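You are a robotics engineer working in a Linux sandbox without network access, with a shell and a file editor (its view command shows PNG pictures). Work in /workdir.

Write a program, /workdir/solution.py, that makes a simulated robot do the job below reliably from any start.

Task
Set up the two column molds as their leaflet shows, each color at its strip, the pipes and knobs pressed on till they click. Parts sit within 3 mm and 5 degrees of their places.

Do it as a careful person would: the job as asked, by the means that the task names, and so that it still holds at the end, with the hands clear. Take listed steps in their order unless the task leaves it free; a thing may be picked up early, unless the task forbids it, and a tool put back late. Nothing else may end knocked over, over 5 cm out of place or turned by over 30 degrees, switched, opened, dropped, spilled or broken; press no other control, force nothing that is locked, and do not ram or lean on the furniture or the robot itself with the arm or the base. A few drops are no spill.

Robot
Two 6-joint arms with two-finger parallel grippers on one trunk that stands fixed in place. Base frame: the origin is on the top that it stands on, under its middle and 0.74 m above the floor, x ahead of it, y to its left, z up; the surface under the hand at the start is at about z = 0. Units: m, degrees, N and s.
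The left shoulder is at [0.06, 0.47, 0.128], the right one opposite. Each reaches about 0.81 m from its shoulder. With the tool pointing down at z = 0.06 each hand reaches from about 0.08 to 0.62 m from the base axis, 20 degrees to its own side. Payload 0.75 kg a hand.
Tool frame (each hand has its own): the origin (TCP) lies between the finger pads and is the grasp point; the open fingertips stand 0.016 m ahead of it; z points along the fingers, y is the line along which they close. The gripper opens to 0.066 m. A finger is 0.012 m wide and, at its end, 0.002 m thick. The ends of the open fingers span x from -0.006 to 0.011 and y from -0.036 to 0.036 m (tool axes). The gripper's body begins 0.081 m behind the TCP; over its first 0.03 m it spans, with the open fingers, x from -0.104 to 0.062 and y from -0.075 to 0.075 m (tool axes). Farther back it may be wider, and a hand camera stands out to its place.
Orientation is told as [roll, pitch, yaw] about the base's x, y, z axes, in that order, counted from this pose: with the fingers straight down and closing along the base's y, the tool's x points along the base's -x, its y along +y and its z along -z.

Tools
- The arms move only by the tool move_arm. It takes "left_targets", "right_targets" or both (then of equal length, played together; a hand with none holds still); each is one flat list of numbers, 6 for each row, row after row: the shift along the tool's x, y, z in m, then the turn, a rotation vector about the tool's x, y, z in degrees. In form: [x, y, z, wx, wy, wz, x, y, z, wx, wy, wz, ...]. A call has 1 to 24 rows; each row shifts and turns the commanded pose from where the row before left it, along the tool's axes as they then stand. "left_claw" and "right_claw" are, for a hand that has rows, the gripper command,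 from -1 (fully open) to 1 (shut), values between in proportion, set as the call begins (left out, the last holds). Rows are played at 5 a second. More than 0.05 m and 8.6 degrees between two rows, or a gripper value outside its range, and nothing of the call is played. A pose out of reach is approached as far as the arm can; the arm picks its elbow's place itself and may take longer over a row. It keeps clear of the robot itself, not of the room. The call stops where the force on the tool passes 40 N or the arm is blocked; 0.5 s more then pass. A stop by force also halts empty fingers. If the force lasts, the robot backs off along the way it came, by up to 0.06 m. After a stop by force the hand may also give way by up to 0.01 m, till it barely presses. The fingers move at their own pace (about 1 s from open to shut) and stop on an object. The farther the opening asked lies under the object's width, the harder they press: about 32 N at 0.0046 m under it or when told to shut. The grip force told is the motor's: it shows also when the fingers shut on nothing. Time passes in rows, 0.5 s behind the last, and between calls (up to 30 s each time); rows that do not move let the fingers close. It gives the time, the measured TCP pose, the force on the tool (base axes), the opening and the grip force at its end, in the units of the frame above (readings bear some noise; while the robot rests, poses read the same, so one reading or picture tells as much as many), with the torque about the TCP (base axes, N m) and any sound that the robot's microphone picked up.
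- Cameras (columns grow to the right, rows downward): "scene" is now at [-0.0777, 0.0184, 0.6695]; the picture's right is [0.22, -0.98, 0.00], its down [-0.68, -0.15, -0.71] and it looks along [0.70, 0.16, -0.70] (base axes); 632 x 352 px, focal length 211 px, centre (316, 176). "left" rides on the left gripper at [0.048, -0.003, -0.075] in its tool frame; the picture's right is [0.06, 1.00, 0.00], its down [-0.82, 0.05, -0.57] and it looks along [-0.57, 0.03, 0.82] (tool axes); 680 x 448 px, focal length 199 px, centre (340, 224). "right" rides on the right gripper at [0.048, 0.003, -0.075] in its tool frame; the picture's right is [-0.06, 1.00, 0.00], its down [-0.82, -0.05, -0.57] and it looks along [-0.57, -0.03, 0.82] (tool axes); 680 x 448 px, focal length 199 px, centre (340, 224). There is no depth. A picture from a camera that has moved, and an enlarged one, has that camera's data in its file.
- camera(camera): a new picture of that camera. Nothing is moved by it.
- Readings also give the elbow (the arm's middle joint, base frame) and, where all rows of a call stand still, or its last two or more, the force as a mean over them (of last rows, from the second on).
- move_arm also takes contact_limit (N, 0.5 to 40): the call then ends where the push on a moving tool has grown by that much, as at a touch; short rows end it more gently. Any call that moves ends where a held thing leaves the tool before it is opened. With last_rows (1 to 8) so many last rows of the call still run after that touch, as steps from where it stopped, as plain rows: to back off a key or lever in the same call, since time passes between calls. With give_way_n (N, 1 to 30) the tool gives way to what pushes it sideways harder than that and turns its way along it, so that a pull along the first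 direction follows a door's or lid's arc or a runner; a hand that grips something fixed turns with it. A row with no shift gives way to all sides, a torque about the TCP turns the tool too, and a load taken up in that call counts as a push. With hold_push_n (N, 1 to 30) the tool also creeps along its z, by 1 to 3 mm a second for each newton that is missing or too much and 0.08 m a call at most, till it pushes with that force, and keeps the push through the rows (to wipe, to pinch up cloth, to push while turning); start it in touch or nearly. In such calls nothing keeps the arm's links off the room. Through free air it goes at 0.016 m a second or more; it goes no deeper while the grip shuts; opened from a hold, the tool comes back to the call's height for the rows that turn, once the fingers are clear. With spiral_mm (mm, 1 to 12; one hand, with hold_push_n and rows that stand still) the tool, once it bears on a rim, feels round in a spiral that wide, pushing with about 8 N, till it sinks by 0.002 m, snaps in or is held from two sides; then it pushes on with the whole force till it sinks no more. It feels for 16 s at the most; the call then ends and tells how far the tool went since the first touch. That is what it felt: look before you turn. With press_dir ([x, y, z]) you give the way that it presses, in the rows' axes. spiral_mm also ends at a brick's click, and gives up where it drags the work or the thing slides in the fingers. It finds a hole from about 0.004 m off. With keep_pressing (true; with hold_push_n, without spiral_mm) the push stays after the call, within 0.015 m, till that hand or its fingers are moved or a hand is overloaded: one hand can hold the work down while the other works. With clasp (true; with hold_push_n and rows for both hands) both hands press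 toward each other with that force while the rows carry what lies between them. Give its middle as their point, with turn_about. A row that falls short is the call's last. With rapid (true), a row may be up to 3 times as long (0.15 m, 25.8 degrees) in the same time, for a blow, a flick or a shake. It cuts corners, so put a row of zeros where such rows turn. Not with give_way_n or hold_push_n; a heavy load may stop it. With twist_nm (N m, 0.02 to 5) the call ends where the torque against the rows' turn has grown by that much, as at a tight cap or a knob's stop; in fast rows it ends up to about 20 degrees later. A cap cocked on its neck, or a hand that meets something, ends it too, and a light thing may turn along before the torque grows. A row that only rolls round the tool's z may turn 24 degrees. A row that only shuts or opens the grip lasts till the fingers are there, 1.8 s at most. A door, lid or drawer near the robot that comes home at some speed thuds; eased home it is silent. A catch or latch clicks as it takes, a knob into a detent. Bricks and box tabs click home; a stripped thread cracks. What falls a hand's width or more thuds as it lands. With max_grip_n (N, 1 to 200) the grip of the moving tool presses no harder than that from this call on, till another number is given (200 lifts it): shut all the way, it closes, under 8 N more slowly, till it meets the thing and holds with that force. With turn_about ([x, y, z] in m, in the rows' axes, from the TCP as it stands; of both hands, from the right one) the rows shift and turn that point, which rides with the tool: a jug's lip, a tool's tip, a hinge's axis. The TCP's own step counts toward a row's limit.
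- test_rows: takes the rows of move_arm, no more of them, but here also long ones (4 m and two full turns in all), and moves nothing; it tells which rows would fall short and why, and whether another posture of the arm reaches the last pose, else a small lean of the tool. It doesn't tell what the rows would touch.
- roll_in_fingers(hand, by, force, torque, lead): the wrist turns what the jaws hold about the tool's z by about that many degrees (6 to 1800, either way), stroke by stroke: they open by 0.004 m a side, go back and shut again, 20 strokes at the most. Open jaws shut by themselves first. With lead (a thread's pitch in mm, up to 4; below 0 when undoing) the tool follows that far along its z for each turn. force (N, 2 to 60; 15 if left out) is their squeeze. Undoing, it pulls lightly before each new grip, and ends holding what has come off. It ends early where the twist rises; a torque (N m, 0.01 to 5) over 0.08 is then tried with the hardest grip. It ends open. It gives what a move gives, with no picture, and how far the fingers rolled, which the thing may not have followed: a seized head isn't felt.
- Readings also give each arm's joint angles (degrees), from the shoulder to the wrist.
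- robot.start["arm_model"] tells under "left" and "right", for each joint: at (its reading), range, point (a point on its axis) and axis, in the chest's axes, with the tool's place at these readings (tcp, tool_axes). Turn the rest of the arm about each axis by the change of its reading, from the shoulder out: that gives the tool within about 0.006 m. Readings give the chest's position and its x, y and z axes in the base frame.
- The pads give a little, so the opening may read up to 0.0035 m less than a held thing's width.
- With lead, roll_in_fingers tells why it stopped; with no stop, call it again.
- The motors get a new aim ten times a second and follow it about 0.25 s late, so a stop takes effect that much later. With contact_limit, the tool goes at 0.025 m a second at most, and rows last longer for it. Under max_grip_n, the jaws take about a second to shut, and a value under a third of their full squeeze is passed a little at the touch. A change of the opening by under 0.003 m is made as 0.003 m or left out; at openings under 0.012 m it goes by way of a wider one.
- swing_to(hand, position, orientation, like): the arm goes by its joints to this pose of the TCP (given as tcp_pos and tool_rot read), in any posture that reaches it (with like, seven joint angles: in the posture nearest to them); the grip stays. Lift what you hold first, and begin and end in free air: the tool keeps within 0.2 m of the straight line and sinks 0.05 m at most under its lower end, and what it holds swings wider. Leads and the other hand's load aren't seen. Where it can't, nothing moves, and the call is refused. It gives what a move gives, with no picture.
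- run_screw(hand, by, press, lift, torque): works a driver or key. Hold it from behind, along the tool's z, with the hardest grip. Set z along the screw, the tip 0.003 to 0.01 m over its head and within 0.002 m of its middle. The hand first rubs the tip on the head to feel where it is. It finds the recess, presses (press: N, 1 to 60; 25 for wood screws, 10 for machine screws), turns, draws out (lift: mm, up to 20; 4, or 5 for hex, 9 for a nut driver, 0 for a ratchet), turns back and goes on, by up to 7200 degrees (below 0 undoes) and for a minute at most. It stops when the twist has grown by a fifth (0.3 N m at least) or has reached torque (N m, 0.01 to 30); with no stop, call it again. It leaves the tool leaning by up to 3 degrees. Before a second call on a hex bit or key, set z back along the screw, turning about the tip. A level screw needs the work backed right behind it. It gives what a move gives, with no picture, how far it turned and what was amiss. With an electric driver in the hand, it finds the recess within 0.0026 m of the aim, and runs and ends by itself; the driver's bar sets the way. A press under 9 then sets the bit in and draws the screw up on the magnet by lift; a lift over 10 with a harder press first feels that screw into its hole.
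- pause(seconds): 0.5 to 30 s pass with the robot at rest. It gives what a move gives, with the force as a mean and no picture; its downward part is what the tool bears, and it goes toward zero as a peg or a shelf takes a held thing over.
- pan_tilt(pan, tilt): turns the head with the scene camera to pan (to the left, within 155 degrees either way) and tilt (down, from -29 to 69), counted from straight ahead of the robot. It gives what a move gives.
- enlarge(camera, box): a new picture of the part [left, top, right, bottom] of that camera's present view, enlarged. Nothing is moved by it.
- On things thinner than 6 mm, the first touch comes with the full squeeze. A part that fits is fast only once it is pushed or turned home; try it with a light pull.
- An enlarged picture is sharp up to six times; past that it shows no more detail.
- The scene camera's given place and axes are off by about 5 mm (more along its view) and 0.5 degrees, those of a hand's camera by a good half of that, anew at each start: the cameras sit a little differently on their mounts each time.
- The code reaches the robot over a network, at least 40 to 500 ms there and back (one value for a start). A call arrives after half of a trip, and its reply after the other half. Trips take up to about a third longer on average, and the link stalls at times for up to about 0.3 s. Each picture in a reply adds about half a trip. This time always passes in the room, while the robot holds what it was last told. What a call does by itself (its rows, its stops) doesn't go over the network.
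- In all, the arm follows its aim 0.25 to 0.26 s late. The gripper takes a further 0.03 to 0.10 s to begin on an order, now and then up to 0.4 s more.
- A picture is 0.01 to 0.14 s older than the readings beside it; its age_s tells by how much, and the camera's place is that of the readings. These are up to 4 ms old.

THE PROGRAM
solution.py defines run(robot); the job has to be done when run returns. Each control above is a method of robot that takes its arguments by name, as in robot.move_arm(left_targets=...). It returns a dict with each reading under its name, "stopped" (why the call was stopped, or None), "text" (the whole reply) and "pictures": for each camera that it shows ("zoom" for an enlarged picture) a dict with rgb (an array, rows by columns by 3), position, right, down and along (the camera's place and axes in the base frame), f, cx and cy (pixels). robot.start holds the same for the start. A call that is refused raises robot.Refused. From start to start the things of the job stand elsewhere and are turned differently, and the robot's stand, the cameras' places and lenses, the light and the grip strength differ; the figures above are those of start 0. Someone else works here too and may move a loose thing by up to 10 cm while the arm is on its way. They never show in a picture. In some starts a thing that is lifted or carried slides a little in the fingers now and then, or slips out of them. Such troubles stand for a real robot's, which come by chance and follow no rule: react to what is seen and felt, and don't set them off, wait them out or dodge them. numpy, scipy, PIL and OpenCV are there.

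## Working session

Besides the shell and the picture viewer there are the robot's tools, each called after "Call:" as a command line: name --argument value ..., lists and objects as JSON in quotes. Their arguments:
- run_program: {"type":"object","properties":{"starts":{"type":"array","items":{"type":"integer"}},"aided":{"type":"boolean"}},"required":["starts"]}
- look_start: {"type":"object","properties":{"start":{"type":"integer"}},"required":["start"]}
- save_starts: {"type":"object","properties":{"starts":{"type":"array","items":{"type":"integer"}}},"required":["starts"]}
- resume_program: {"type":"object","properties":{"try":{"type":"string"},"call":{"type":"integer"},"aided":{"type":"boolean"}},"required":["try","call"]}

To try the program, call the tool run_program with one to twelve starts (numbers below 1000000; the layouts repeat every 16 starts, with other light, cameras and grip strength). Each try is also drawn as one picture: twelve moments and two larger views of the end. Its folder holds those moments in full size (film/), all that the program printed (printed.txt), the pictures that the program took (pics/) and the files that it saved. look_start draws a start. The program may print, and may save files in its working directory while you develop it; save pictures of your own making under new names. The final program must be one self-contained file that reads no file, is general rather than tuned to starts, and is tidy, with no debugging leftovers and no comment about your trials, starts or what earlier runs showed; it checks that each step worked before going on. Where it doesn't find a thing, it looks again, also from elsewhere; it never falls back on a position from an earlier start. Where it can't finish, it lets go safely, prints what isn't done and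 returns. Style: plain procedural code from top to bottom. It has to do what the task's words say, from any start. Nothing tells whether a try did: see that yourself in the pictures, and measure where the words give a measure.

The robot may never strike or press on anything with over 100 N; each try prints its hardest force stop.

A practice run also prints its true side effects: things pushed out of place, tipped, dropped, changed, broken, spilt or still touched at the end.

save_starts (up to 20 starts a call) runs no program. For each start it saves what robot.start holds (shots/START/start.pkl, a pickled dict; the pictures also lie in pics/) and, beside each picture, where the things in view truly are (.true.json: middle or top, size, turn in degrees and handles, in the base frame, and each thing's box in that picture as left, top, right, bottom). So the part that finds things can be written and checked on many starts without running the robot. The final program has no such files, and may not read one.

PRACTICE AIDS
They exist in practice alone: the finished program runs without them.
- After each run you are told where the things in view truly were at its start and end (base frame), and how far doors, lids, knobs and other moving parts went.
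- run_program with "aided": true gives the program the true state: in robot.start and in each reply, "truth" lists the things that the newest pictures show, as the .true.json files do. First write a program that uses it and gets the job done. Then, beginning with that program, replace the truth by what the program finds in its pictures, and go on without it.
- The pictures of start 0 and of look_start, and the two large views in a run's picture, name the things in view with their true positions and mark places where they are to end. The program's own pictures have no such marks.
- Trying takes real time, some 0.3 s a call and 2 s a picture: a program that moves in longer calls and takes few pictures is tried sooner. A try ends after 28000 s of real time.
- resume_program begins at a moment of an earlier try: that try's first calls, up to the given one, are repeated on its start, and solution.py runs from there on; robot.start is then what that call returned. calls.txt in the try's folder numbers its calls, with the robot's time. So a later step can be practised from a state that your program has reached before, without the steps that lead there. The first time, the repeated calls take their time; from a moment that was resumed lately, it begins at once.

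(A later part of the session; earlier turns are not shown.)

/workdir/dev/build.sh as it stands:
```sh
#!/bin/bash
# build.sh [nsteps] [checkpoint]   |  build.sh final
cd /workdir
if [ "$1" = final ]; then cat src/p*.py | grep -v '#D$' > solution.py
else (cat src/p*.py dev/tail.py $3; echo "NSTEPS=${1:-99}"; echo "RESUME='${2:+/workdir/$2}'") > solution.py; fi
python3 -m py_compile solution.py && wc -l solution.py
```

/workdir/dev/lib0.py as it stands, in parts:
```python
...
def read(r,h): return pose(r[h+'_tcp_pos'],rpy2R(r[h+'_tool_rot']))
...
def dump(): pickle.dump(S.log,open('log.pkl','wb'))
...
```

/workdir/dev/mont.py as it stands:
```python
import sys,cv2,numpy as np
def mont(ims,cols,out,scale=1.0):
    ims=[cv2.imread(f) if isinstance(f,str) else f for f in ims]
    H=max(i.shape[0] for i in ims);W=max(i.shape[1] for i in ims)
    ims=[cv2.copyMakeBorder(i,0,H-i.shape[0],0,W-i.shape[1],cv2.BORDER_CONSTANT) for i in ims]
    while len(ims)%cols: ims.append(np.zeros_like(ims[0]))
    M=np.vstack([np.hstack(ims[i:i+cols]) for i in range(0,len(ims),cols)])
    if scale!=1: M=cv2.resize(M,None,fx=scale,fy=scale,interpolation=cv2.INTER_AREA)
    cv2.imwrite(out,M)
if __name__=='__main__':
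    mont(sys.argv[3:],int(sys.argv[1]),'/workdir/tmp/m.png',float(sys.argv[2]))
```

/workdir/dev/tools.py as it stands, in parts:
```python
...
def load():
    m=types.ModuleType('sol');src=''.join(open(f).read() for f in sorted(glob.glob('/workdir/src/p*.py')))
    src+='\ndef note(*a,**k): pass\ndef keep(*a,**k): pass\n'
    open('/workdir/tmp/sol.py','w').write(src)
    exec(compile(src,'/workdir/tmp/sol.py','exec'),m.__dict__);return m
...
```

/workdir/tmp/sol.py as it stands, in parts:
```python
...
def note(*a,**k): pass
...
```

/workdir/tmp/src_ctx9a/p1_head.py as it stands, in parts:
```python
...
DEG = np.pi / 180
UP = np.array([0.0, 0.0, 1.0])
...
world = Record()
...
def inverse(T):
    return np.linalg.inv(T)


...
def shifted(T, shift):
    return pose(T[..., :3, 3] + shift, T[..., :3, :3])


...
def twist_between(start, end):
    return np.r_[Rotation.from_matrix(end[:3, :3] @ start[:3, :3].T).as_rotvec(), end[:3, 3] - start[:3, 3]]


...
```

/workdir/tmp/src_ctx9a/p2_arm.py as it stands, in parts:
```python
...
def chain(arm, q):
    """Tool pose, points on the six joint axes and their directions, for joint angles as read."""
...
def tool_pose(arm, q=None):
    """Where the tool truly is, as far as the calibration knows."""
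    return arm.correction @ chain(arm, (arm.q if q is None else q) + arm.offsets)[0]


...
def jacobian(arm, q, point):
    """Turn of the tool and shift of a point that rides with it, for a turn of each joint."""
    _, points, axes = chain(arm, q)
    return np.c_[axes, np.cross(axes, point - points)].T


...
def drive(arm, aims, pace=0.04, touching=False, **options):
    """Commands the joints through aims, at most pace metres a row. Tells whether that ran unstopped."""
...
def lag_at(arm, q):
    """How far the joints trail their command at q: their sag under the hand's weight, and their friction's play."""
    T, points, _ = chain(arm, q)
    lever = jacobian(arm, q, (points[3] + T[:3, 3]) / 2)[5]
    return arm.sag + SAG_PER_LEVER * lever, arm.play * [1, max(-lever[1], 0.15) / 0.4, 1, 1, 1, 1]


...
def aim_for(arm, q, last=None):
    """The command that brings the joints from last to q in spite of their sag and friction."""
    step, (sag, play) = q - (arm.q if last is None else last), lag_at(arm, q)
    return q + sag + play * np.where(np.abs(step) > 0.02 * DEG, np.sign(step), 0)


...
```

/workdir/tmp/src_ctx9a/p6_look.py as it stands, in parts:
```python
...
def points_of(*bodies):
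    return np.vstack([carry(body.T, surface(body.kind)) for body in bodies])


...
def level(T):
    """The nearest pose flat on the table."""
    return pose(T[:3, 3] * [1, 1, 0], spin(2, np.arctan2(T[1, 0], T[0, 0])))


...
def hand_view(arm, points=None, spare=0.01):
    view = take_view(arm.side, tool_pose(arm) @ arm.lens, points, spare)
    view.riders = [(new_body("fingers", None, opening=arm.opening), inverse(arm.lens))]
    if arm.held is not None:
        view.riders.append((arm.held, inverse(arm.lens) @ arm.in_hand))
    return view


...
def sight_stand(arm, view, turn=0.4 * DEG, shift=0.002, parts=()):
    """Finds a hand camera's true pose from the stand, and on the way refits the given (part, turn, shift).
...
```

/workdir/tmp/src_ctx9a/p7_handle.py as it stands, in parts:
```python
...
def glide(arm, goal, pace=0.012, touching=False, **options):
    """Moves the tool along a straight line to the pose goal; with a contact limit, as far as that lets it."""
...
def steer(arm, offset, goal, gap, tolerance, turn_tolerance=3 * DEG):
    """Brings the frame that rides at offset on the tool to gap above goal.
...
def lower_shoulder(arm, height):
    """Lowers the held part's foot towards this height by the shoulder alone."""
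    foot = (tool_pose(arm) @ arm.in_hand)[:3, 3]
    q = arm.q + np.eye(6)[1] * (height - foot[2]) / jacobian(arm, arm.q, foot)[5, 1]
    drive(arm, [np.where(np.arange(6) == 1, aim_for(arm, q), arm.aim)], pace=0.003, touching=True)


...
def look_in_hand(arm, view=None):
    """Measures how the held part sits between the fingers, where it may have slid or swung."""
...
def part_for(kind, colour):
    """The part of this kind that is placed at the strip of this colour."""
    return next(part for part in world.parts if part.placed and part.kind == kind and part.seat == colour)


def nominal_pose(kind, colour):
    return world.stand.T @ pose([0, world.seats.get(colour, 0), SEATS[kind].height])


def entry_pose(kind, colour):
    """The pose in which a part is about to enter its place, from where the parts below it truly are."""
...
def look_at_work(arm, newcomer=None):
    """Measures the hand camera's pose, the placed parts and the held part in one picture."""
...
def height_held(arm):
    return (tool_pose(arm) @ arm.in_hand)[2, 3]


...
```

View /workdir/runs/034_start126/film.png

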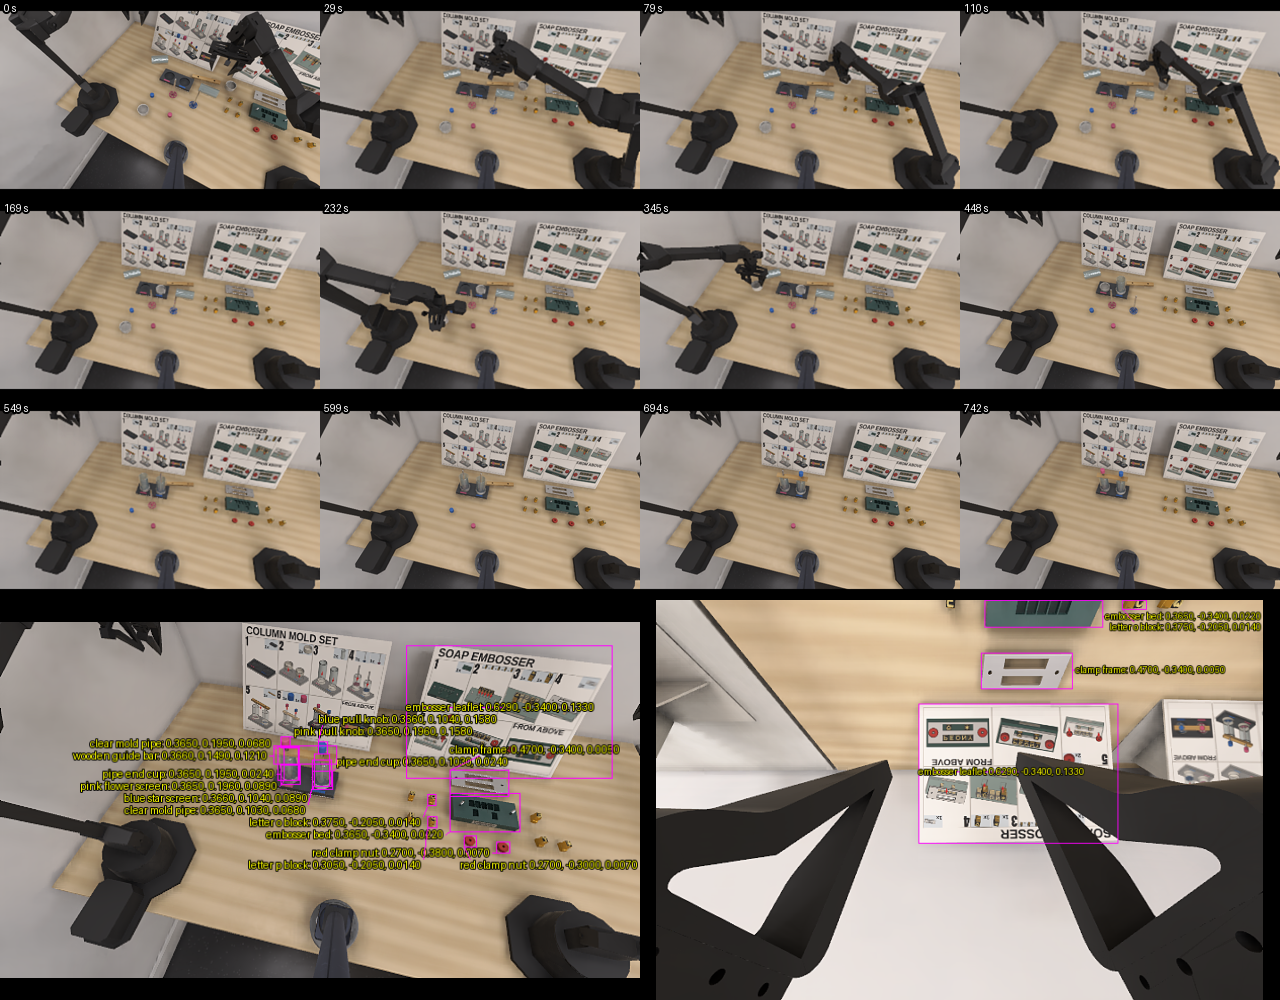

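```bash
cd /workdir && awk '/==== STEP \(screen blue/{p=1} /==== STEP \(screen pink/{p=0} p' runs/034_start115/log.txt | cut -c1-150 | head -120
```

```text
191 ==== STEP (screen blue) clock 323.70 real 302
192   travel 1 [0.118 0.008 -0.131] [0.0 -0.1 -0.9]
195 follow [-0.000 0.000 -0.000 0.000 -0.000 -0.000] 1.00
196 in place? cup 0.98 170 [0.1 -1.0 0.0]
197 in place? cup 0.98 163 [-0.85 0.19 0.01]
197 lost screen blue 0.022 0.680
198 search screen blue [0.475 0.054 0.071] 0.059 0.454 0.92 -3.83
198 plan screen blue left -15.00 0.396 True
200   travel 1 [0.096 0.294 -0.109] [-0.8 -1.6 0.4]
201 look screen [0.033 -0.113 -0.066] [-0.44 -0.64 -0.21] 0.97 101
202   glide [-0.130 -0.176 -0.229] [-0.2 -2.2 -0.5]
203 look screen [-0.001 0.015 0.022] [-0.129 0.012 0.197] 0.91 92
203   steer [-0.584 -0.583 -0.207] [-0.5 -1.9] 6.34
204   steer [-0.68 -0.62 -0.19] [1.0 -1.9] -3.06
205   steer [-0.169 -0.059 0.185] [-0.5 1.8] 5.91
206   steer [-0.329 -0.386 -0.144] [0.472 0.512] 1.83
207   glide [-0.050 0.188 0.166] [0.393 0.025 0.113]
208 look screen [-0.022 0.010 -0.078] [-0.250 0.140 0.509] 0.93 88
208   steer [-0.386 -0.091 0.088] [0.133 0.268] 4.38
209   steer [-0.420 -0.298 0.033] [1.0 -0.9] -0.669
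210 gripped 0.006 [0.075 -0.574 -0.055] [-2.8 -0.1 0.0]
211   glide [-0.117 -0.046 0.107] [0.068 0.188 0.081]
212 in hand screen [0.1 -1.6 -0.1] [-2.6 0.2 -0.4] (0.94 0.93) 81 0.006
213   travel 2 [0.050 -0.200 0.226] [-0.2 1.7 0.3]
213 ==== STEP (in screenblue) clock 357.90 real 325
214 sight [0.001 0.283 -0.215] [1.9 0.8 0.9] ((stand 76 0.86) (pipe 62 0.73) (pipe 41 0.95) (cup 41 0.85) (cup 32 0.94))
214 in hand screen [-0.1 1.6 0.1] [0.2 0.0 -1.0] (0.95 0.96) 78 0.006
215   glide [-0.295 -0.218 -0.028] [0.3 -0.3 1.2]
216 sight [-0.283 0.238 0.084] [1.5 -0.1 0.8] ((stand 77 0.91) (pipe 69 0.696) (pipe 45 0.87) (cup 44 0.93) (cup 32 0.91))
216 in hand screen [-0.039 -0.167 0.040] [0.067 -0.033 -0.433] (1.04 0.99) 82 0.006
216   steer [-0.76 -0.84 -0.08] [-0.011 0.302] 9.00
217   steer [-0.9 -0.5 -0.0] [-0.4 -1.6] 1.81
218   steer [-0.66 -0.47 -0.10] [-0.3 1.2] 4.95
219   steer [-0.80 -0.58 -0.17] [0.055 -0.019] 7.29
220 no entry screen 0 [-0.306 -0.059 0.512] [0.1 1.8 6.0]
221   glide [-0.016 -0.271 -0.041] [0.2 0.9 2.8]
222 sight [0.122 0.113 0.036] [0.399 0.139 0.022] ((stand 76 0.84) (pipe 64 0.73) (pipe 45 0.91) (cup 42 0.86) (cup 32 0.91))
222 in hand screen [0.2 1.0 -0.2] [1.8 -0.5 -0.4] (1.01 0.96) 81 0.006
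223   glide [-0.075 0.029 0.091] [0.5 0.5 -1.1]
224 sight [0.066 0.093 0.014] [0.011 -0.187 -0.107] ((stand 74 0.95) (pipe 68 0.676) (pipe 44 0.91) (cup 44 0.91) (cup 31 0.87))
224 in hand screen [-0.001 -0.050 0.002] [0.068 0.016 -0.184] (1.03 0.98) 84 0.006
224   steer [-1.0 -0.6 0.1] [0.66 0.20] 9.99
225   steer [-0.79 -0.49 -0.33] [-1.2 -0.6] 5.18
226   steer [-1.1 -0.8 -0.3] [1.6 -2.1] 1.83
227   steer [-0.66 -0.38 -0.35] [-0.020 -0.017] 5.56
228 no entry screen 1 [-0.4 -1.0 0.1] [-2.1 4.0 2.5]
229   glide [0.094 -0.109 -0.061] [1.2 0.1 -2.2]
230 sight [0.033 -0.050 -0.034] [-0.165 -0.189 -0.169] ((stand 73 0.86) (pipe 62 0.73) (pipe 43 0.91) (cup 43 0.93) (cup 29 0.86))
230 in hand screen [0.2 2.2 -0.2] [4.0 -0.5 -0.9] (0.70 0.96) 84 0.006
231   glide [-0.103 -0.212 0.153] [0.6 0.5 -2.2]
232 sight [-0.064 -0.031 -0.115] [-0.09 0.56 -0.66] ((stand 70 0.89) (pipe 67 0.78) (pipe 41 0.90) (cup 44 0.86) (cup 24 0.96))
232 in hand screen [-0.043 -0.125 0.053] [-0.034 0.109 -0.229] (1.01 0.96) 84 0.006
232   steer [-1.0 -0.7 0.3] [1.1 -0.7] 10.79
233   steer [-0.9 -0.6 0.1] [2.1 -3.2] 0.160
234   steer [-0.529 -0.274 -0.034] [-0.63 0.01] 6.16
235 no entry screen 2 [2.8 -3.2 -0.4] [-3.6 5.1 0.1]
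236   glide [0.117 0.201 -0.093] [-0.1 0.3 -0.9]
237 sight [-0.059 -0.092 -0.066] [0.172 0.077 0.550] ((stand 65 0.85) (pipe 65 0.83) (pipe 37 0.89) (cup 46 0.98) (cup 21 0.76))
237 in hand screen [0.034 -0.113 -0.042] [-0.195 -0.099 0.031] (1.03 0.98) 84 0.006
238   glide [0.309 0.239 0.106] [0.6 0.3 -1.9]
239 sight [0.060 0.059 0.056] [-0.17 0.16 -0.64] ((stand 68 0.85) (pipe 68 0.75) (pipe 40 0.90) (cup 45 0.89) (cup 24 0.92))
239 in hand screen [-0.056 0.014 0.069] [0.030 0.120 0.015] (1.00 0.96) 84 0.006
239   steer [-0.76 -0.37 0.10] [0.7 1.2] 10.12
240   steer [-0.504 -0.551 -0.375] [1.3 1.1] 7.46
241   steer [-0.70 -0.38 -0.43] [0.500 -0.076] 4.93
244 in hand screen [-0.5 2.7 0.7] [4.8 1.5 -1.6] (0.85 0.95) 84 0.006
244 dip screen [3.8 2.1 -0.2] [-1.7 4.4 -8.0] [-0.1 -0.9 1.0]
244 no entry screen 3 [-1.7 4.4 -8.0] [-0.1 -0.9 1.0]
245   glide [-0.021 -0.169 0.127] [1.3 -0.5 -0.2]
246 sight [0.002 -0.083 0.073] [0.00 -0.82 -0.18] ((stand 61 0.90) (pipe 66 0.89) (pipe 37 0.92) (cup 48 0.94) (cup 16 0.81))
246 in hand screen [0.234 -0.579 -0.327] [-0.84 -0.62 0.14] (1.03 0.98) 84 0.006
247   glide [0.102 0.001 -0.067] [0.2 -1.0 -0.5]
248 sight [0.184 -0.018 -0.015] [-0.4 -1.1 0.3] ((stand 65 0.88) (pipe 72 0.81) (pipe 41 0.93) (cup 46 0.93) (cup 20 0.75))
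248 in hand screen [-0.004 0.034 0.007] [0.054 0.026 0.032] (1.03 0.98) 84 0.006
248   steer [-1.0 -0.6 -0.0] [-0.464 -0.509] 9.61
249   steer [-0.72 -0.34 -0.01] [-0.56 -0.74] 5.03
250   steer [-0.69 -0.32 -0.05] [-0.30 -0.74] 2.19
251   steer [-0.62 -0.32 -0.12] [-0.312 -0.128] 6.83
253 in hand screen [0.062 -0.463 -0.086] [-0.13 -0.18 -0.76] (0.93 0.92) 84 0.006
253 dip screen [0.9 0.4 0.2] [0.3 0.8 -6.7] [-1.8 1.4 -0.6]
254   glide [-0.024 0.174 -0.024] [-0.9 0.8 -1.4]
255   glide [0.057 -0.012 -0.353] [-0.5 1.9 -0.8]
255 entry screen 4
255   steer [-0.487 -0.353 -0.353] [0.1 1.0] 5.85
256   steer [-0.369 -0.260 -0.367] [-0.6 1.3] 5.61
257   steer [-0.391 -0.223 -0.352] [-1.2 1.0] 5.62
258   steer [-0.546 -0.180 -0.232] [-1.1 -0.2] 4.50
259   steer [-0.539 -0.172 -0.219] [-0.87 -0.17] 4.20
260 lowered [-0.028 0.150 0.218] [-2.0 2.8 5.1]
263   glide [0.076 0.075 0.346] [-0.234 -0.097 0.327]
264 sight [0.003 0.081 0.169] [0.137 0.471 0.104] ((stand 144 0.97) (pipe 160 0.86) (pipe 79 0.97) (cup 114 0.84) (cup 46 0.87))
264 rod blue [0.312 0.155 0.000] 42 0.95
264 placed screen blue [0.312 0.155 0.000] 0.000 0.95
```

```bash
cd /workdir && for s in 118 134; do grep -B8 -A8 "TROUBLE" runs/034_start$s/log.txt | cut -c1-170; echo; done; cat dev/show.py | head -40
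```

```text
253   glide [-0.058 0.106 -0.024] [-0.7 1.6 0.7]
253 entry screen 0
253   steer [-0.475 -0.120 -0.024] [-0.57 0.69] 4.28
254   steer [-0.590 -0.154 -0.073] [-0.361 -0.047] 4.09
255 lowered [-0.255 0.028 0.260] [-1.6 1.5 4.1]
258   glide [0.136 -0.146 -0.149] [0.4 0.1 1.1]
259 sight [-0.157 -0.075 -0.080] [-0.4 1.4 0.2] ((stand 238 0.95) (pipe 154 0.92) (pipe 165 0.95) (cup 113 0.93) (cup 118 0.91))
259 placed screen blue [0.000 0.000 0.000] 0.000 0.00
259 TROUBLE it is not seen to sit in its place
260   glide [0.037 0.017 -0.272] [-0.2 -0.2 1.3]
261   travel 1 [0.067 0.275 -0.047] [-0.0 0.5 -3.1]
264 follow [-0.000 -0.000 -0.000 0.000 0.000 0.000] 0.98
265 in place? cup 0.96 141 [-0.85 0.40 -0.02]
266 in place? cup 0.92 142 [0.028 -0.069 0.053]
267 in place? screen 0.94 48 [-0.460 0.397 -0.038]
267 ==== STEP (screen pink) clock 347.70 real 349
270 follow [-0.000 -0.000 -0.000 0.000 -0.000 0.000] 0.99

255   steer [-0.366 -0.285 -0.114] [0.168 0.450] 7.19
256   steer [-0.330 -0.319 -0.122] [0.317 0.482] 6.78
257   steer [-0.120 -0.127 -0.092] [-1.4 0.9] 4.61
258   steer [-0.421 -0.124 -0.070] [0.83 0.25] 3.95
259 lowered [-0.7 0.3 0.9] [-1.9 2.5 3.9]
262   glide [-0.109 0.025 0.032] [0.1 -0.6 1.9]
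263 sight [-0.335 0.056 0.006] [0.4 1.4 -0.1] ((stand 203 0.95) (pipe 151 0.87) (pipe 160 0.95) (cup 111 0.91) (cup 115 0.86))
263 placed screen blue [0.000 0.000 0.000] 0.000 0.00
263 TROUBLE it is not seen to sit in its place
264   glide [-0.366 -0.172 -0.195] [-0.9 0.1 1.6]
265   travel 2 [-0.283 0.321 -0.152] [2.0 1.1 1.8]
268 follow [0.000 -0.000 -0.000 0.000 -0.000 -0.000] 0.98
269 in place? cup 0.96 172 [-0.556 -0.366 0.033]
270 in place? cup 0.96 172 [0.185 -0.549 0.080]
271 in place? screen 0.98 56 [-0.76 -0.11 -0.07]
271 ==== STEP (screen pink) clock 419.90 real 381
274 follow [0.000 -0.000 -0.000 0.000 0.000 -0.000] 0.98

# show.py run cols scale call [call ...]  -> tmp/m.png ; suffix r = raw
from tools import *
def lv(s,f):
    d=pickle.load(open(f,'rb'));R=s.Record
    v=s.new_view(dict(rgb=cv2.imdecode(d['jpg'],1),f=d['f'],cx=d['centre'][0],cy=d['centre'][1]),d['T'])
    bodies=[R(**b) for b in d['bodies']];s.world.parts=[R(**b) for b in d['parts']];s.world.stand=R(**d['stand']);vars(s.world).setdefault('seats',{'pink':0.046,'blue':-0.046})
    v.riders=[(R(**b),T) for b,T in d['riders']]
    if d['tag']=='hand': v.riders=v.riders[:1]
    return v,bodies,[R(**b) for b in d['others']],d
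if __name__=='__main__':
    s=load();run=glob.glob(f'/workdir/runs/{sys.argv[1]}*')[0];ims=[]
    for c in sys.argv[4:]:
        fs=sorted(glob.glob(f"{run}/v/{int(c.rstrip('rc')):04d}_*.pkl"));im=None
        for f in fs:
            v,b,o,d=lv(s,f)
            if im is not None: v.rgb=im[:,:,::-1]
            im=draw(s,v,[] if c.endswith('r') else b,o)
        if im is not None: cv2.putText(im,c,(4,16),0,0.6,(0,255,255),1);ims.append(im)
    mont(ims,int(sys.argv[2]),'/workdir/tmp/m.png',float(sys.argv[3]))
```

```bash
cd /workdir/dev && python3 show.py 034_start115 2 1 216 216r 248 253
```

```text
(no output)
```

View /workdir/tmp/m.png

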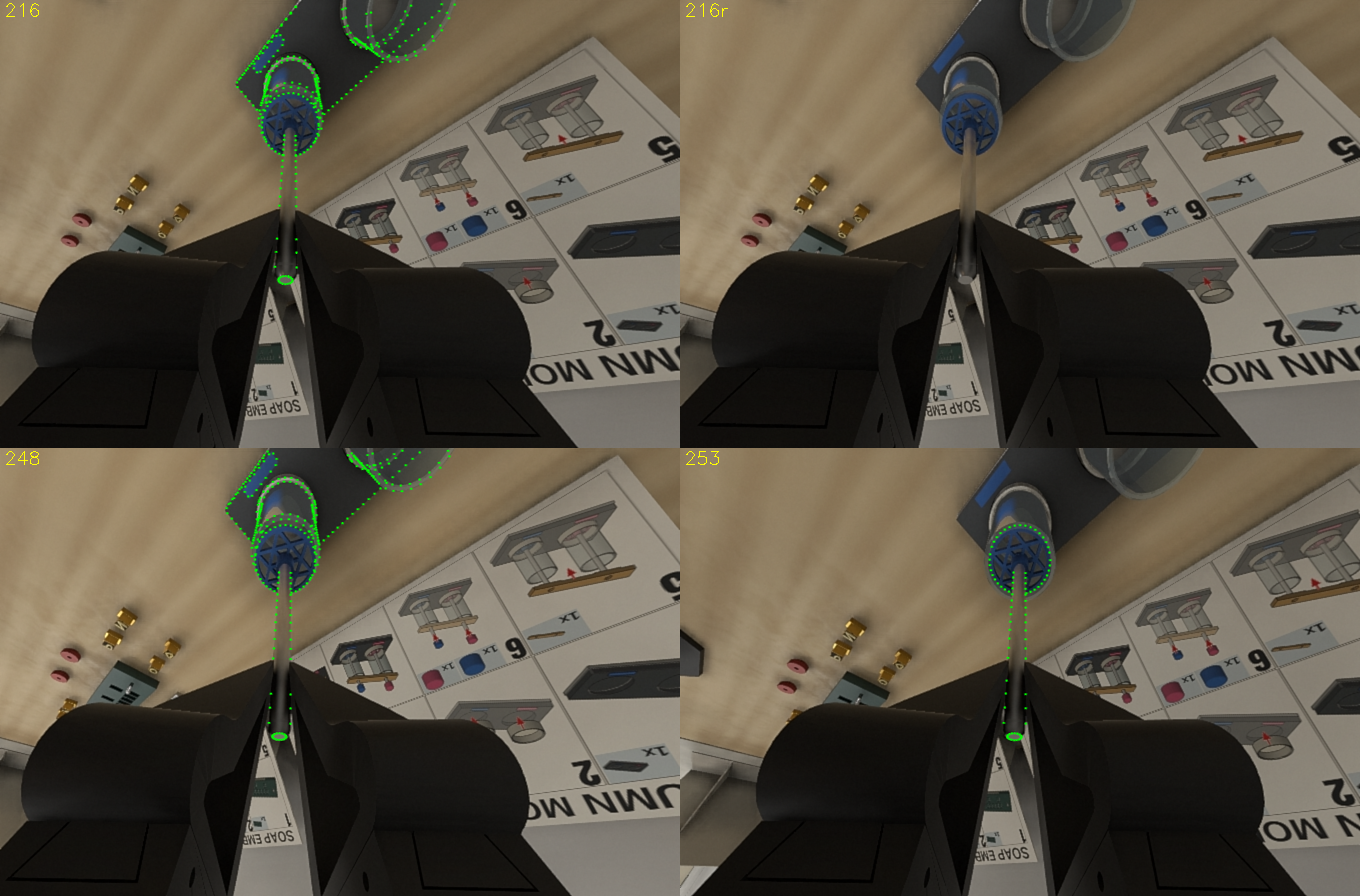

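```bash
cd /workdir && cat > dev/x23.py <<'E'


def look_b(arm):
    built = [part for part in world.parts if part.placed]
    for part in built:
        if part.kind in ("cup", "pipe"):
            part.T = nominal_pose(part.kind, part.seat)
    arm.held.T = tool_pose(arm) @ arm.in_hand
    view = hand_view(arm, points_of(world.stand, *built))
    parts = [(part, [0.001, 0.001, 0.004], [0.0004, 0.0004, 0.0001]) for part in built if part.kind != "screen"]
    sight_stand(arm, view, parts=parts)
    look_in_hand(arm)
    return view.f
def look_c(arm):
    built = [part for part in world.parts if part.placed]
    pipe = part_for("pipe", arm.held.seat); cup = part_for("cup", arm.held.seat)
    view = hand_view(arm, points_of(pipe, cup))
    sight_stand(arm, view, 0.2 * DEG, 0.001, parts=[(part, [0.001, 0.001, 0.004], [0.0004, 0.0004, 0.0001]) for part in built if part.kind != "screen"])
    look_in_hand(arm, view)
    return view.f
def experiment(robot):
    arm = [a for a in world.arms.values() if a.held is not None][0]
    colour, turn = arm.held.seat, level(world.turn)
    def rel(): return twist_between(entry_pose('screen', colour), tool_pose(arm) @ arm.in_hand)[3:] * 1000
    for k in range(9):
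        look_at_work(arm)
        glide(arm, shifted(entry_pose('screen', colour) @ turn, 0.009 * UP) @ inverse(arm.in_hand), 0.006)
        look_at_work(arm); a = rel(); f = look_b(arm); b = rel(); g = look_c(arm); c = rel()
        if k % 3 == 0: look_at_work(arm)
        if k % 3 == 1: look_b(arm)
        entry = entry_pose('screen', colour) @ turn
        steer(arm, arm.in_hand, entry, 0.006, 0.0006, 5 * DEG)
        before = arm.in_hand
        lower_shoulder(arm, entry[2, 3] - 0.005); r = rel()
        look_b(arm)
        note('RES', 'abc'[k % 3], 'a-b', a - b, 'c-b', c - b, int(f), int(g), 'landed', r, 'seen', rel(), 'moved', (arm.in_hand - before)[:3, 3] * 1000)
        glide(arm, shifted(entry, 0.02 * UP) @ inverse(arm.in_hand), 0.006)
E
dev/build.sh 99 runs/034_start115/cp_in_screenblue.pkl dev/x23.py; for s in 113 127; do grep "STEP (in screenblue" runs/034_start$s/log.txt;  grep " plan screen blue" runs/034_start$s/log.txt; done
```

```text
2061 solution.py
201 ==== STEP (in screenblue) clock 244.80 real 265
186 plan screen blue left -15.00 0.441 True
186 ==== STEP (in screenblue) clock 225.20 real 238
173 plan screen blue left -15.00 0.390 True
```

Call:
resume_program --try "034_start115" --call 213

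```text
start 115: the program ran to its end; ended at 489 s after 122 calls; force stops 0; side effects: column screen1 is still touched; picture: runs/035_start115/film.png
truly, at the start (base frame, m): pipe end cup middle [0.263, 0.26, 0.012], turned 31.0 degrees; pink flower screen middle [0.157, 0.079, 0.071], turned 159.0 degrees; pipe end cup middle [0.316, -0.134, 0.012], turned -166.0 degrees; blue star screen middle [0.472, 0.059, 0.071], turned -143.0 degrees; wooden guide bar middle [0.336, 0.376, 0.008], turned 23.0 degrees; clear mold pipe middle [0.476, 0.278, 0.05], turned -89.0 degrees; pink pull knob middle [0.27, 0.165, 0.01], turned -66.0 degrees; clear mold pipe middle [0.427, -0.105, 0.025], turned 128.0 degrees; blue pull knob middle [0.193, -0.03, 0.01], turned -110.0 degrees; embosser bed middle [0.365, -0.39, 0.022], turned -90.0 degrees; clamp frame middle [0.47, -0.39, 0.005], turned -90.0 degrees; red clamp nut middle [0.27, -0.43, 0.007], turned 0.0 degrees; red clamp nut middle [0.27, -0.35, 0.007], turned 0.0 degrees; embosser leaflet middle [0.629, -0.39, 0.133], turned -90.0 degrees; letter o block middle [0.375, -0.255, 0.014], turned -87.0 degrees; letter p block middle [0.305, -0.255, 0.014], turned -85.0 degrees
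truly, at the end (base frame, m): pipe end cup middle [0.364, 0.146, 0.024], turned 29.0 degrees; pink flower screen middle [0.157, 0.079, 0.071], turned 159.0 degrees; pipe end cup middle [0.366, 0.054, 0.024], turned -151.0 degrees; blue star screen middle [0.364, 0.054, 0.208], turned -148.0 degrees; wooden guide bar middle [0.336, 0.376, 0.008], turned 23.0 degrees; clear mold pipe middle [0.364, 0.146, 0.068], turned -159.0 degrees; pink pull knob middle [0.27, 0.165, 0.01], turned -66.0 degrees; clear mold pipe middle [0.366, 0.054, 0.068], turned -135.0 degrees; blue pull knob middle [0.193, -0.03, 0.01], turned -110.0 degrees; column mold stand middle [0.365, 0.1, 0.011], turned -90.0 degrees; column mold leaflet middle [0.62, 0.085, 0.133], turned -91.0 degrees; embosser bed middle [0.365, -0.39, 0.022], turned -90.0 degrees; heart block middle [0.375, -0.2, 0.014], turned -93.0 degrees; letter n block middle [0.305, -0.2, 0.014], turned -94.0 degrees; red clamp nut middle [0.27, -0.43, 0.007], turned 0.0 degrees; clamp frame middle [0.47, -0.39, 0.005], turned -90.0 degrees
```

```bash
cd /workdir && grep -h "RES\|EXC" runs/035*/log.txt | cut -c1-200
```

```text
227 RES a a-b [0.084 -0.213 -0.504] c-b [-0.58 0.51 0.84] 575 581 landed [-0.4 0.4 -6.0] seen [1.1 -1.7 -7.3] moved [-1.2 -0.0 0.7]
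243 RES b a-b [0.245 -0.236 -0.021] c-b [-0.225 0.183 0.440] 576 578 landed [-0.8 0.8 -4.5] seen [-2.6 0.9 -5.0] moved [2.6 -0.4 -0.6]
255 RES c a-b [-0.106 -0.068 0.175] c-b [-0.18 0.29 0.66] 578 578 landed [-0.263 0.052 -0.011] seen [-1.6 0.9 -0.5] moved [3.3 -1.1 -0.4]
268 RES a a-b [-0.078 -0.027 0.123] c-b [-0.25 0.31 0.82] 578 579 landed [-0.1 -2.9 0.3] seen [-0.7 -2.8 0.1] moved [0.278 -0.473 -0.236]
281 RES b a-b [-0.146 0.080 0.309] c-b [-0.26 0.34 0.66] 581 583 landed [0.2 -0.6 -3.4] seen [0.4 -0.7 -2.7] moved [-0.093 0.156 -0.528]
296 RES c a-b [0.001 0.144 0.090] c-b [-0.294 0.229 0.371] 568 571 landed [-0.8 0.1 -6.3] seen [-0.2 -0.5 -5.9] moved [-0.63 0.22 0.27]
309 RES a a-b [0.116 0.027 -0.255] c-b [-0.165 0.264 0.579] 571 572 landed [0.1 -1.1 -1.2] seen [-5.1 2.4 -0.2] moved [6.9 -0.9 -2.7]
322 RES b a-b [0.010 -0.050 0.206] c-b [-0.2 0.4 0.9] 559 564 landed [-0.8 1.6 -8.0] seen [-0.3 0.4 -7.0] moved [-0.240 0.164 0.009]
334 RES c a-b [0.027 0.198 0.549] c-b [-0.277 0.231 0.321] 554 557 landed [2.1 -0.2 -6.4] seen [1.1 -0.2 -5.7] moved [-0.278 -0.111 -0.090]
```

```bash
cd /workdir && grep -h -A8 '"column mold leaflet' shots/3/pics/*scene*.true.json | head -12; cat > dev/t40.py <<'E'
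from tools import *
import json
s=load()
rows=[]
for run in sorted(glob.glob('/workdir/runs/03[124]*')):
    D=[json.loads(l) for l in open(run+'/drive.jsonl')]
    log=open(run+'/log.txt').read().split('\n')
    bad={int(l.split()[0]) for l in log if ' no entry ' in l}
    for i,d in enumerate(D):
        if d['by']=='lower_shoulder' and D[i-1]['by'] in('steer','glide') and d['held'] in ('screen','knob','bar','pipe','cup'):
            arm=s.Record(side=d['side'],sign=-1 if d['side']=='left' else 1);arm.shoulder=s.SHOULDER*[1,-arm.sign,1]
            A={k:np.array(d[k])*s.DEG for k in('before','aimed','aim','q','sag','play')}
            arm.sag=A['sag'];arm.play=A['play']
            sag,play=s.lag_at(arm,A['before'])
            T=s.chain(arm,A['before'])[0]
            if not any(l.split()[0]==str(d['call']+k) and (' dip ' in l or 'no entry' in l) for l in log if l for k in(0,1,2)): continue
            prev=np.array(D[i-1]['q'])-np.array(D[i-1]['before'])
            rows.append(dict(run=run[-8:],kind=d['held'],miss=any(d['call']+k in bad for k in(0,1,2)),ex=(A['aimed']-A['before']-sag)/s.DEG,play=play/s.DEG,dq=(A['q']-A['before'])/s.DEG,prev=prev,q=A['before']/s.DEG,
                 lag=(A['aimed']-A['before'])/s.DEG))
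pickle.dump(rows,open('/workdir/tmp/dips.pkl','wb'))
np.set_printoptions(precision=2,suppress=True,linewidth=160)
for kind in('cup','pipe','screen','bar','knob'):
    R=[r for r in rows if r['kind']==kind and not r['miss']]
    ex=np.array([r['ex'] for r in R]);dq=np.array([r['dq'] for r in R])
    print(kind,len(R),'misses',sum(r['miss'] for r in rows if r['kind']==kind));print('  dq mean',dq.mean(0),'sd',dq.std(0));print('  ex mean',ex.mean(0),'sd',ex.std(0))
    print('  corr',np.array([np.corrcoef(ex[:,j],dq[:,j])[0,1] for j in range(6)]),'slope',np.array([np.polyfit(ex[:,j],dq[:,j],1)[0] for j in range(6)]))
E
cd dev && python3 t40.py
```

```text
{"time_s": 0.0, "things": [{"name": "pipe end cup", "centre": [0.263, 0.26, 0.012], "size": [0.056, 0.056, 0.024], "yaw": 31.0, "tilt": 0, "foot_top_z": [0.0, 0.024], "box": [254, 173, 276, 195]}, {"name": "pink flower screen", "centre": [0.157, 0.079, 0.071], "size": [0.042, 0.042, 0.142], "yaw": 159.0, "tilt": 0, "foot_top_z": [0.0, 0.142], "box": [311, 211, 329, 247]}, {"name": "pipe end cup", "centre": [0.316, -0.134, 0.012], "size": [0.056, 0.056, 0.024], "yaw": -166.0, "tilt": 0, "foot_top_z": [0.0, 0.024], "box": [403, 189, 427, 212]}, {"name": "blue star screen", "centre": [0.472, 0.059, 0.071], "size": [0.042, 0.042, 0.142], "yaw": -143.0, "tilt": 0, "foot_top_z": [0.0, 0.142], "box": [346, 140, 360, 150]}, {"name": "wooden guide bar", "centre": [0.336, 0.376, 0.008], "size": [0.16, 0.022, 0.015], "yaw": 23.0, "tilt": 0, "foot_top_z": [0.0, 0.015], "box": [231, 133, 241, 179]}, {"name": "clear mold pipe", "centre": [0.476, 0.278, 0.05], "size": [0.05, 0.05, 0.1], "yaw": -89.0, "tilt": 0, "foot_top_z": [0.0, 0.1], "box": [272, 99, 292, 135]}, {"name": "pink pull knob", "centre": [0.27, 0.165, 0.01], "size": [0.022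, 0.022, 0.02], "yaw": -66.0, "tilt": 0, "foot_top_z": [0.0, 0.02], "box": [295, 185, 303, 195]}, {"name": "clear mold pipe", "centre": [0.427, -0.105, 0.025], "size": [0.05, 0.05, 0.1], "yaw": 128.0, "tilt": 90, "foot_top_z": [0.0, 0.05], "box": [388, 148, 429, 176]}, {"name": "blue pull knob", "centre": [0.193, -0.03, 0.01], "size": [0.022, 0.022, 0.02], "yaw": -110.0, "tilt": 0, "foot_top_z": [0.0, 0.02], "box": [362, 229, 372, 240]}, {"name": "column mold stand", "centre": [0.365, 0.1, 0.011], "size": [0.18, 0.086, 0.022], "yaw": -90.0, "tilt": 0, "foot_top_z": [0.0, 0.022], "box": [296, 147, 366, 188]}, {"name": "letter n block", "centre": [0.305, -0.2, 0.014], "size": [0.013, 0.021, 0.028], "yaw": -94.0, "tilt": 0, "foot_top_z": [0.0, 0.028], "box": [436, 205, 446, 217]}, {"name": "heart block", "centre": [0.375, -0.2, 0.014], "size": [0.013, 0.021, 0.028], "yaw": -93.0, "tilt": 0, "foot_top_z": [0.0, 0.028], "box": [437, 182, 446, 194]}, {"name": "letter p block", "centre": [0.305, -0.255, 0.014], "size": [0.013, 0.021, 0.028], "yaw": -85.0, "tilt": 0, "foot_top_z": [0.0, 0.028], "box": [459, 210, 469, 222]}, {"name": "letter o block", "centre": [0.375, -0.255, 0.014], "size": [0.013, 0.021, 0.028], "yaw": -87.0, "tilt": 0, "foot_top_z": [0.0, 0.028], "box": [459, 187, 468, 198]}, {"name": "column mold leaflet", "centre": [0.62, 0.085, 0.133], "size": [0.42, 0.193, 0.265], "yaw": -91.0, "tilt": 0, "foot_top_z": [0.0, 0.265], "box": [284, 9, 451, 144]}, {"name": "red clamp nut", "centre": [0.27, -0.35, 0.007], "size": [0.026, 0.026, 0.014], "yaw": 0.0, "tilt": 0, "foot_top_z": [0.0, 0.014], "box": [498, 233, 511, 244]}]}
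cup 47 misses 5
  dq mean [ 0.    1.42  0.08  0.   -0.24 -0.03] sd [0.1  0.28 0.18 0.15 0.22 0.23]
  ex mean [-0.01  0.19  0.13 -0.04 -0.1  -0.01] sd [0.17 0.67 0.29 0.09 0.16 0.14]
  corr [0.8  0.16 0.6  0.49 0.71 0.69] slope [0.45 0.07 0.38 0.82 0.98 1.09]
pipe 46 misses 11
  dq mean [ 0.01  1.23 -0.   -0.   -0.12 -0.09] sd [0.06 0.26 0.22 0.16 0.21 0.3 ]
  ex mean [ 0.07  0.46 -0.03 -0.02 -0.09 -0.07] sd [0.17 0.55 0.31 0.17 0.17 0.24]
  corr [0.57 0.19 0.75 0.48 0.75 0.68] slope [0.21 0.09 0.53 0.45 0.92 0.84]
screen 46 misses 14
  dq mean [-0.02  1.44  0.22  0.01 -0.16  0.01] sd [0.11 0.32 0.21 0.11 0.28 0.14]
  ex mean [-0.03 -0.2   0.29  0.   -0.04  0.03] sd [0.2  0.71 0.17 0.1  0.18 0.14]
  corr [ 0.85 -0.14  0.38  0.59  0.81  0.62] slope [ 0.46 -0.06  0.47  0.61  1.23  0.63]
bar 23 misses 4
  dq mean [-0.02  1.26  0.13  0.05 -0.08 -0.02] sd [0.11 0.26 0.19 0.11 0.16 0.1 ]
  ex mean [-0.02  0.17  0.25  0.03 -0.03 -0.03] sd [0.2  0.72 0.22 0.1  0.18 0.13]
  corr [ 0.82 -0.26  0.71  0.8   0.71  0.56] slope [ 0.45 -0.1   0.63  0.94  0.62  0.44]
knob 46 misses 2
  dq mean [-0.    1.22  0.27  0.03 -0.2  -0.02] sd [0.09 0.26 0.23 0.11 0.23 0.12]
  ex mean [ 0.02  0.28  0.29  0.02 -0.1  -0.02] sd [0.19 0.71 0.26 0.1  0.21 0.13]
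  corr [0.74 0.05 0.5  0.69 0.74 0.5 ] slope [0.34 0.02 0.44 0.78 0.8  0.47]
```

```bash
cd /workdir && cat > dev/x24.py <<'E'


def lower2(arm, height, share):
    foot = (tool_pose(arm) @ arm.in_hand)[:3, 3]
    q = arm.q + np.eye(6)[1] * (height - foot[2]) / jacobian(arm, arm.q, foot)[5, 1]
    aim = aim_for(arm, q)
    drive(arm, [np.where(np.arange(6) == 1, aim, arm.aim + share * (aim - arm.aim))], pace=0.003, touching=True)
def experiment(robot):
    arm = [a for a in world.arms.values() if a.held is not None][0]
    kind, colour, turn = arm.held.kind, arm.held.seat, world.turn
    look_at_work(arm)
    entry = shifted(entry_pose(kind, colour) @ turn, 0.014 * UP)
    rng = np.random.default_rng(1)
    def left():
        T = tool_pose(arm) @ arm.in_hand
        J, error = jacobian(arm, arm.q, T[:3, 3]), twist_between(T, entry)
        return (error - J[:, 1] * error[5] / J[5, 1])[3:5] * 1000
    for k in range(45):
        glide(arm, shifted(entry, np.r_[rng.normal(size=2) * 0.002, 0.02]) @ inverse(arm.in_hand), 0.006)
        glide(arm, shifted(entry, 0.009 * UP) @ inverse(arm.in_hand), 0.006)
        steer(arm, arm.in_hand, entry, 0.006, 0.0006, 5 * DEG)
        a, q = left(), arm.q
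        share = (0, 0.6, 1)[k % 3]
        lower2(arm, entry[2, 3] - 0.005, share)
        note('RES', share, '%.2f %.2f %.2f %.2f' % (*a, *left()), '%.1f' % ((height_held(arm) - entry[2, 3]) * 1000), ' '.join('%.2f' % x for x in (arm.q - q) / DEG))
E
cat > dev/res24.py <<'E'
import sys,glob,numpy as np
np.set_printoptions(precision=2,suppress=True,linewidth=160)
for r in sys.argv[1:]:
    A=np.array([[float(x) for x in l.split()[2:]] for l in open(glob.glob(f'/workdir/runs/{r}*')[0]+'/log.txt') if ' RES ' in l])
    for s in np.unique(A[:,0]):
        B=A[A[:,0]==s];print(r,s,len(B),'mean',B[:,3:5].mean(0),'rms',np.sqrt((B[:,3:5]**2).sum(1).mean()).round(2),'>1.2:',(np.hypot(*B[:,3:5].T)>1.2).sum(),'z',B[:,5].mean().round(1),B[:,5].std().round(1),'dq',B[:,6:].mean(0),B[:,6:].std(0))
E
dev/build.sh 99 runs/034_start115/cp_in_screenblue.pkl dev/x24.py
```

```text
2049 solution.py
```

Call:
resume_program --try "034_start115" --call 213

```text
start 115: the program ran to its end; ended at 774 s after 266 calls; force stops 0; side effects: column screen1 is still touched; picture: runs/036_start115/film.png
truly, at the start (base frame, m): pipe end cup middle [0.263, 0.26, 0.012], turned 31.0 degrees; pink flower screen middle [0.157, 0.079, 0.071], turned 159.0 degrees; pipe end cup middle [0.316, -0.134, 0.012], turned -166.0 degrees; blue star screen middle [0.472, 0.059, 0.071], turned -143.0 degrees; wooden guide bar middle [0.336, 0.376, 0.008], turned 23.0 degrees; clear mold pipe middle [0.476, 0.278, 0.05], turned -89.0 degrees; pink pull knob middle [0.27, 0.165, 0.01], turned -66.0 degrees; clear mold pipe middle [0.427, -0.105, 0.025], turned 128.0 degrees; blue pull knob middle [0.193, -0.03, 0.01], turned -110.0 degrees; embosser bed middle [0.365,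 -0.39, 0.022], turned -90.0 degrees; clamp frame middle [0.47, -0.39, 0.005], turned -90.0 degrees; red clamp nut middle [0.27, -0.43, 0.007], turned 0.0 degrees; red clamp nut middle [0.27, -0.35, 0.007], turned 0.0 degrees; embosser leaflet middle [0.629, -0.39, 0.133], turned -90.0 degrees; letter o block middle [0.375, -0.255, 0.014], turned -87.0 degrees; letter p block middle [0.305, -0.255, 0.014], turned -85.0 degrees
truly, at the end (base frame, m): pipe end cup middle [0.364, 0.146, 0.024], turned 29.0 degrees; pink flower screen middle [0.157, 0.079, 0.071], turned 159.0 degrees; pipe end cup middle [0.365, 0.053, 0.024], turned -151.0 degrees; blue star screen middle [0.366, 0.05, 0.199], turned -148.0 degrees; wooden guide bar middle [0.336, 0.376, 0.008], turned 23.0 degrees; clear mold pipe middle [0.364, 0.146, 0.068], turned -159.0 degrees; pink pull knob middle [0.27, 0.165, 0.01], turned -66.0 degrees; clear mold pipe middle [0.365, 0.053, 0.068], turned -135.0 degrees; blue pull knob middle [0.193, -0.03, 0.01], turned -110.0 degrees; column mold stand middle [0.365, 0.1, 0.011], turned -90.0 degrees; column mold leaflet middle [0.62, 0.085, 0.133], turned -91.0 degrees; heart block middle [0.375, -0.2, 0.014], turned -93.0 degrees; embosser bed middle [0.365, -0.39, 0.022], turned -90.0 degrees; letter n block middle [0.305, -0.2, 0.014], turned -94.0 degrees; red clamp nut middle [0.27, -0.43, 0.007], turned 0.0 degrees; clamp frame middle [0.47, -0.39, 0.005], turned -90.0 degrees
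```

```bash
cd /workdir && python3 dev/res24.py 036; grep -c " steer" runs/036*/log.txt; grep "STEP (in pipepink" runs/034_start113/log.txt
```

```text
036 0.0 15 mean [-0.08  0.49] rms 1.69 >1.2: 8 z -4.6 1.7 dq [ 0.    0.98  0.35  0.01 -0.33  0.06] [0.09 0.17 0.32 0.1  0.27 0.11]
036 0.6 15 mean [-0.42  0.44] rms 1.19 >1.2: 2 z -4.2 1.5 dq [-0.02  0.96  0.22  0.   -0.31  0.01] [0.06 0.11 0.24 0.09 0.19 0.07]
036 1.0 15 mean [-0.11 -0.12] rms 1.04 >1.2: 5 z -5.1 1.7 dq [-0.03  1.14  0.15 -0.   -0.14 -0.02] [0.05 0.25 0.18 0.08 0.16 0.03]
175
150 ==== STEP (in pipepink) clock 184.60 real 204
```

```bash
cd /workdir && sed -i 's/share = (0, 0.6, 1)\[k % 3\]/share = (0, 0.9, 1.3)[k % 3]/' dev/x24.py && dev/build.sh 99 runs/034_start113/cp_in_pipepink.pkl dev/x24.py
```

```text
2049 solution.py
```

Call:
resume_program --try "034_start113" --call 150

```text
start 113: the program ran to its end; ended at 481 s after 221 calls; force stops 0; side effects: column pipe1 is still touched; picture: runs/037_start113/film.png
truly, at the start (base frame, m): pipe end cup middle [0.479, 0.298, 0.012], turned -164.0 degrees; pink flower screen middle [0.375, 0.285, 0.071], turned 75.0 degrees; pipe end cup middle [0.144, -0.029, 0.012], turned 69.0 degrees; blue star screen middle [0.245, -0.068, 0.071], turned -174.0 degrees; wooden guide bar middle [0.413, 0.232, 0.008], turned 179.0 degrees; clear mold pipe middle [0.476, 0.158, 0.025], turned 135.0 degrees; pink pull knob middle [0.264, 0.114, 0.01], turned 93.0 degrees; clear mold pipe middle [0.366, -0.117, 0.025], turned -59.0 degrees; blue pull knob middle [0.269, 0.173, 0.01], turned 60.0 degrees; embosser bed middle [0.365, -0.39, 0.022], turned -90.0 degrees; clamp frame middle [0.47, -0.39, 0.005], turned -90.0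 degrees; red clamp nut middle [0.27, -0.43, 0.007], turned 0.0 degrees; red clamp nut middle [0.27, -0.35, 0.007], turned 0.0 degrees; embosser leaflet middle [0.629, -0.39, 0.133], turned -90.0 degrees; letter o block middle [0.375, -0.255, 0.014], turned -87.0 degrees; letter p block middle [0.305, -0.255, 0.014], turned -85.0 degrees
truly, at the end (base frame, m): pipe end cup middle [0.365, 0.147, 0.024], turned 121.0 degrees; pink flower screen middle [0.375, 0.285, 0.071], turned 75.0 degrees; pipe end cup middle [0.365, 0.055, 0.024], turned 81.0 degrees; blue star screen middle [0.245, -0.068, 0.071], turned -174.0 degrees; wooden guide bar middle [0.413, 0.232, 0.008], turned 179.0 degrees; clear mold pipe middle [0.365, 0.055, 0.068], turned 46.0 degrees; pink pull knob middle [0.264, 0.114, 0.01], turned 93.0 degrees; clear mold pipe middle [0.365, 0.147, 0.096], turned 15.0 degrees; blue pull knob middle [0.269, 0.173, 0.01], turned 60.0 degrees; column mold stand middle [0.365, 0.1, 0.011], turned -90.0 degrees; column mold leaflet middle [0.629, 0.1, 0.133], turned -90.0 degrees; embosser bed middle [0.365, -0.39, 0.022], turned -90.0 degrees; heart block middle [0.375, -0.2, 0.014], turned -93.0 degrees; red clamp nut middle [0.27, -0.43, 0.007], turned 0.0 degrees; clamp frame middle [0.47, -0.39, 0.005], turned -90.0 degrees; embosser leaflet middle [0.629, -0.39, 0.133], turned -90.0 degrees
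```

```bash
cd /workdir && python3 dev/res24.py 037; grep -c " steer" runs/037*/log.txt; grep " plan pipe" runs/034_start113/log.txt;  awk '/==== STEP \(in pipepink/{p=1} /==== STEP \(screen blue/{p=0} p' runs/034_start113/log.txt | grep "steer\|entry\|dip" | cut -c1-150 | head -30
```

```text
037 0.0 15 mean [-0.32  0.26] rms 1.21 >1.2: 6 z -5.4 1.0 dq [ 0.04  1.4   0.1  -0.11 -0.21 -0.25] [0.04 0.22 0.16 0.12 0.15 0.14]
037 0.9 15 mean [-0.13  0.05] rms 0.65 >1.2: 0 z -5.3 0.6 dq [ 0.02  1.36  0.05 -0.08 -0.13 -0.12] [0.05 0.17 0.09 0.06 0.08 0.1 ]
037 1.3 15 mean [-0.07  0.08] rms 0.8 >1.2: 1 z -5.4 0.6 dq [-0.01  1.39  0.04 -0.03 -0.07 -0.11] [0.03 0.15 0.11 0.05 0.13 0.12]
130
102 plan pipe blue left 60.00 1.00 True
137 plan pipe pink left 60.00 2.10 True
153   steer [-0.9 -0.9 -0.0] [0.9 -2.2] 6.71
154   steer [-0.331 -0.214 0.192] [-1.0 0.3] 7.06
155   steer [-0.325 -0.361 0.245] [0.465 -0.101] 5.80
157 no entry pipe 0 [-2.7 -0.2 -2.5] [-1.5 0.3 9.9]
161   steer [-0.8 -1.1 0.1] [1.5 -1.6] 7.65
162   steer [-0.072 -0.436 0.171] [-0.413 0.428] 7.40
164 no entry pipe 1 [1.1 -2.6 -1.0] [-3.9 4.0 8.6]
168   steer [-0.8 -0.9 0.0] [2.2 -2.0] 8.77
169   steer [-0.330 -0.320 -0.134] [0.290 -0.351] 6.16
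171 dip pipe [0.26 0.61 -0.01] [-0.1 -0.4 -4.7] [-4.9 2.5 -0.2]
172 entry pipe 2
```

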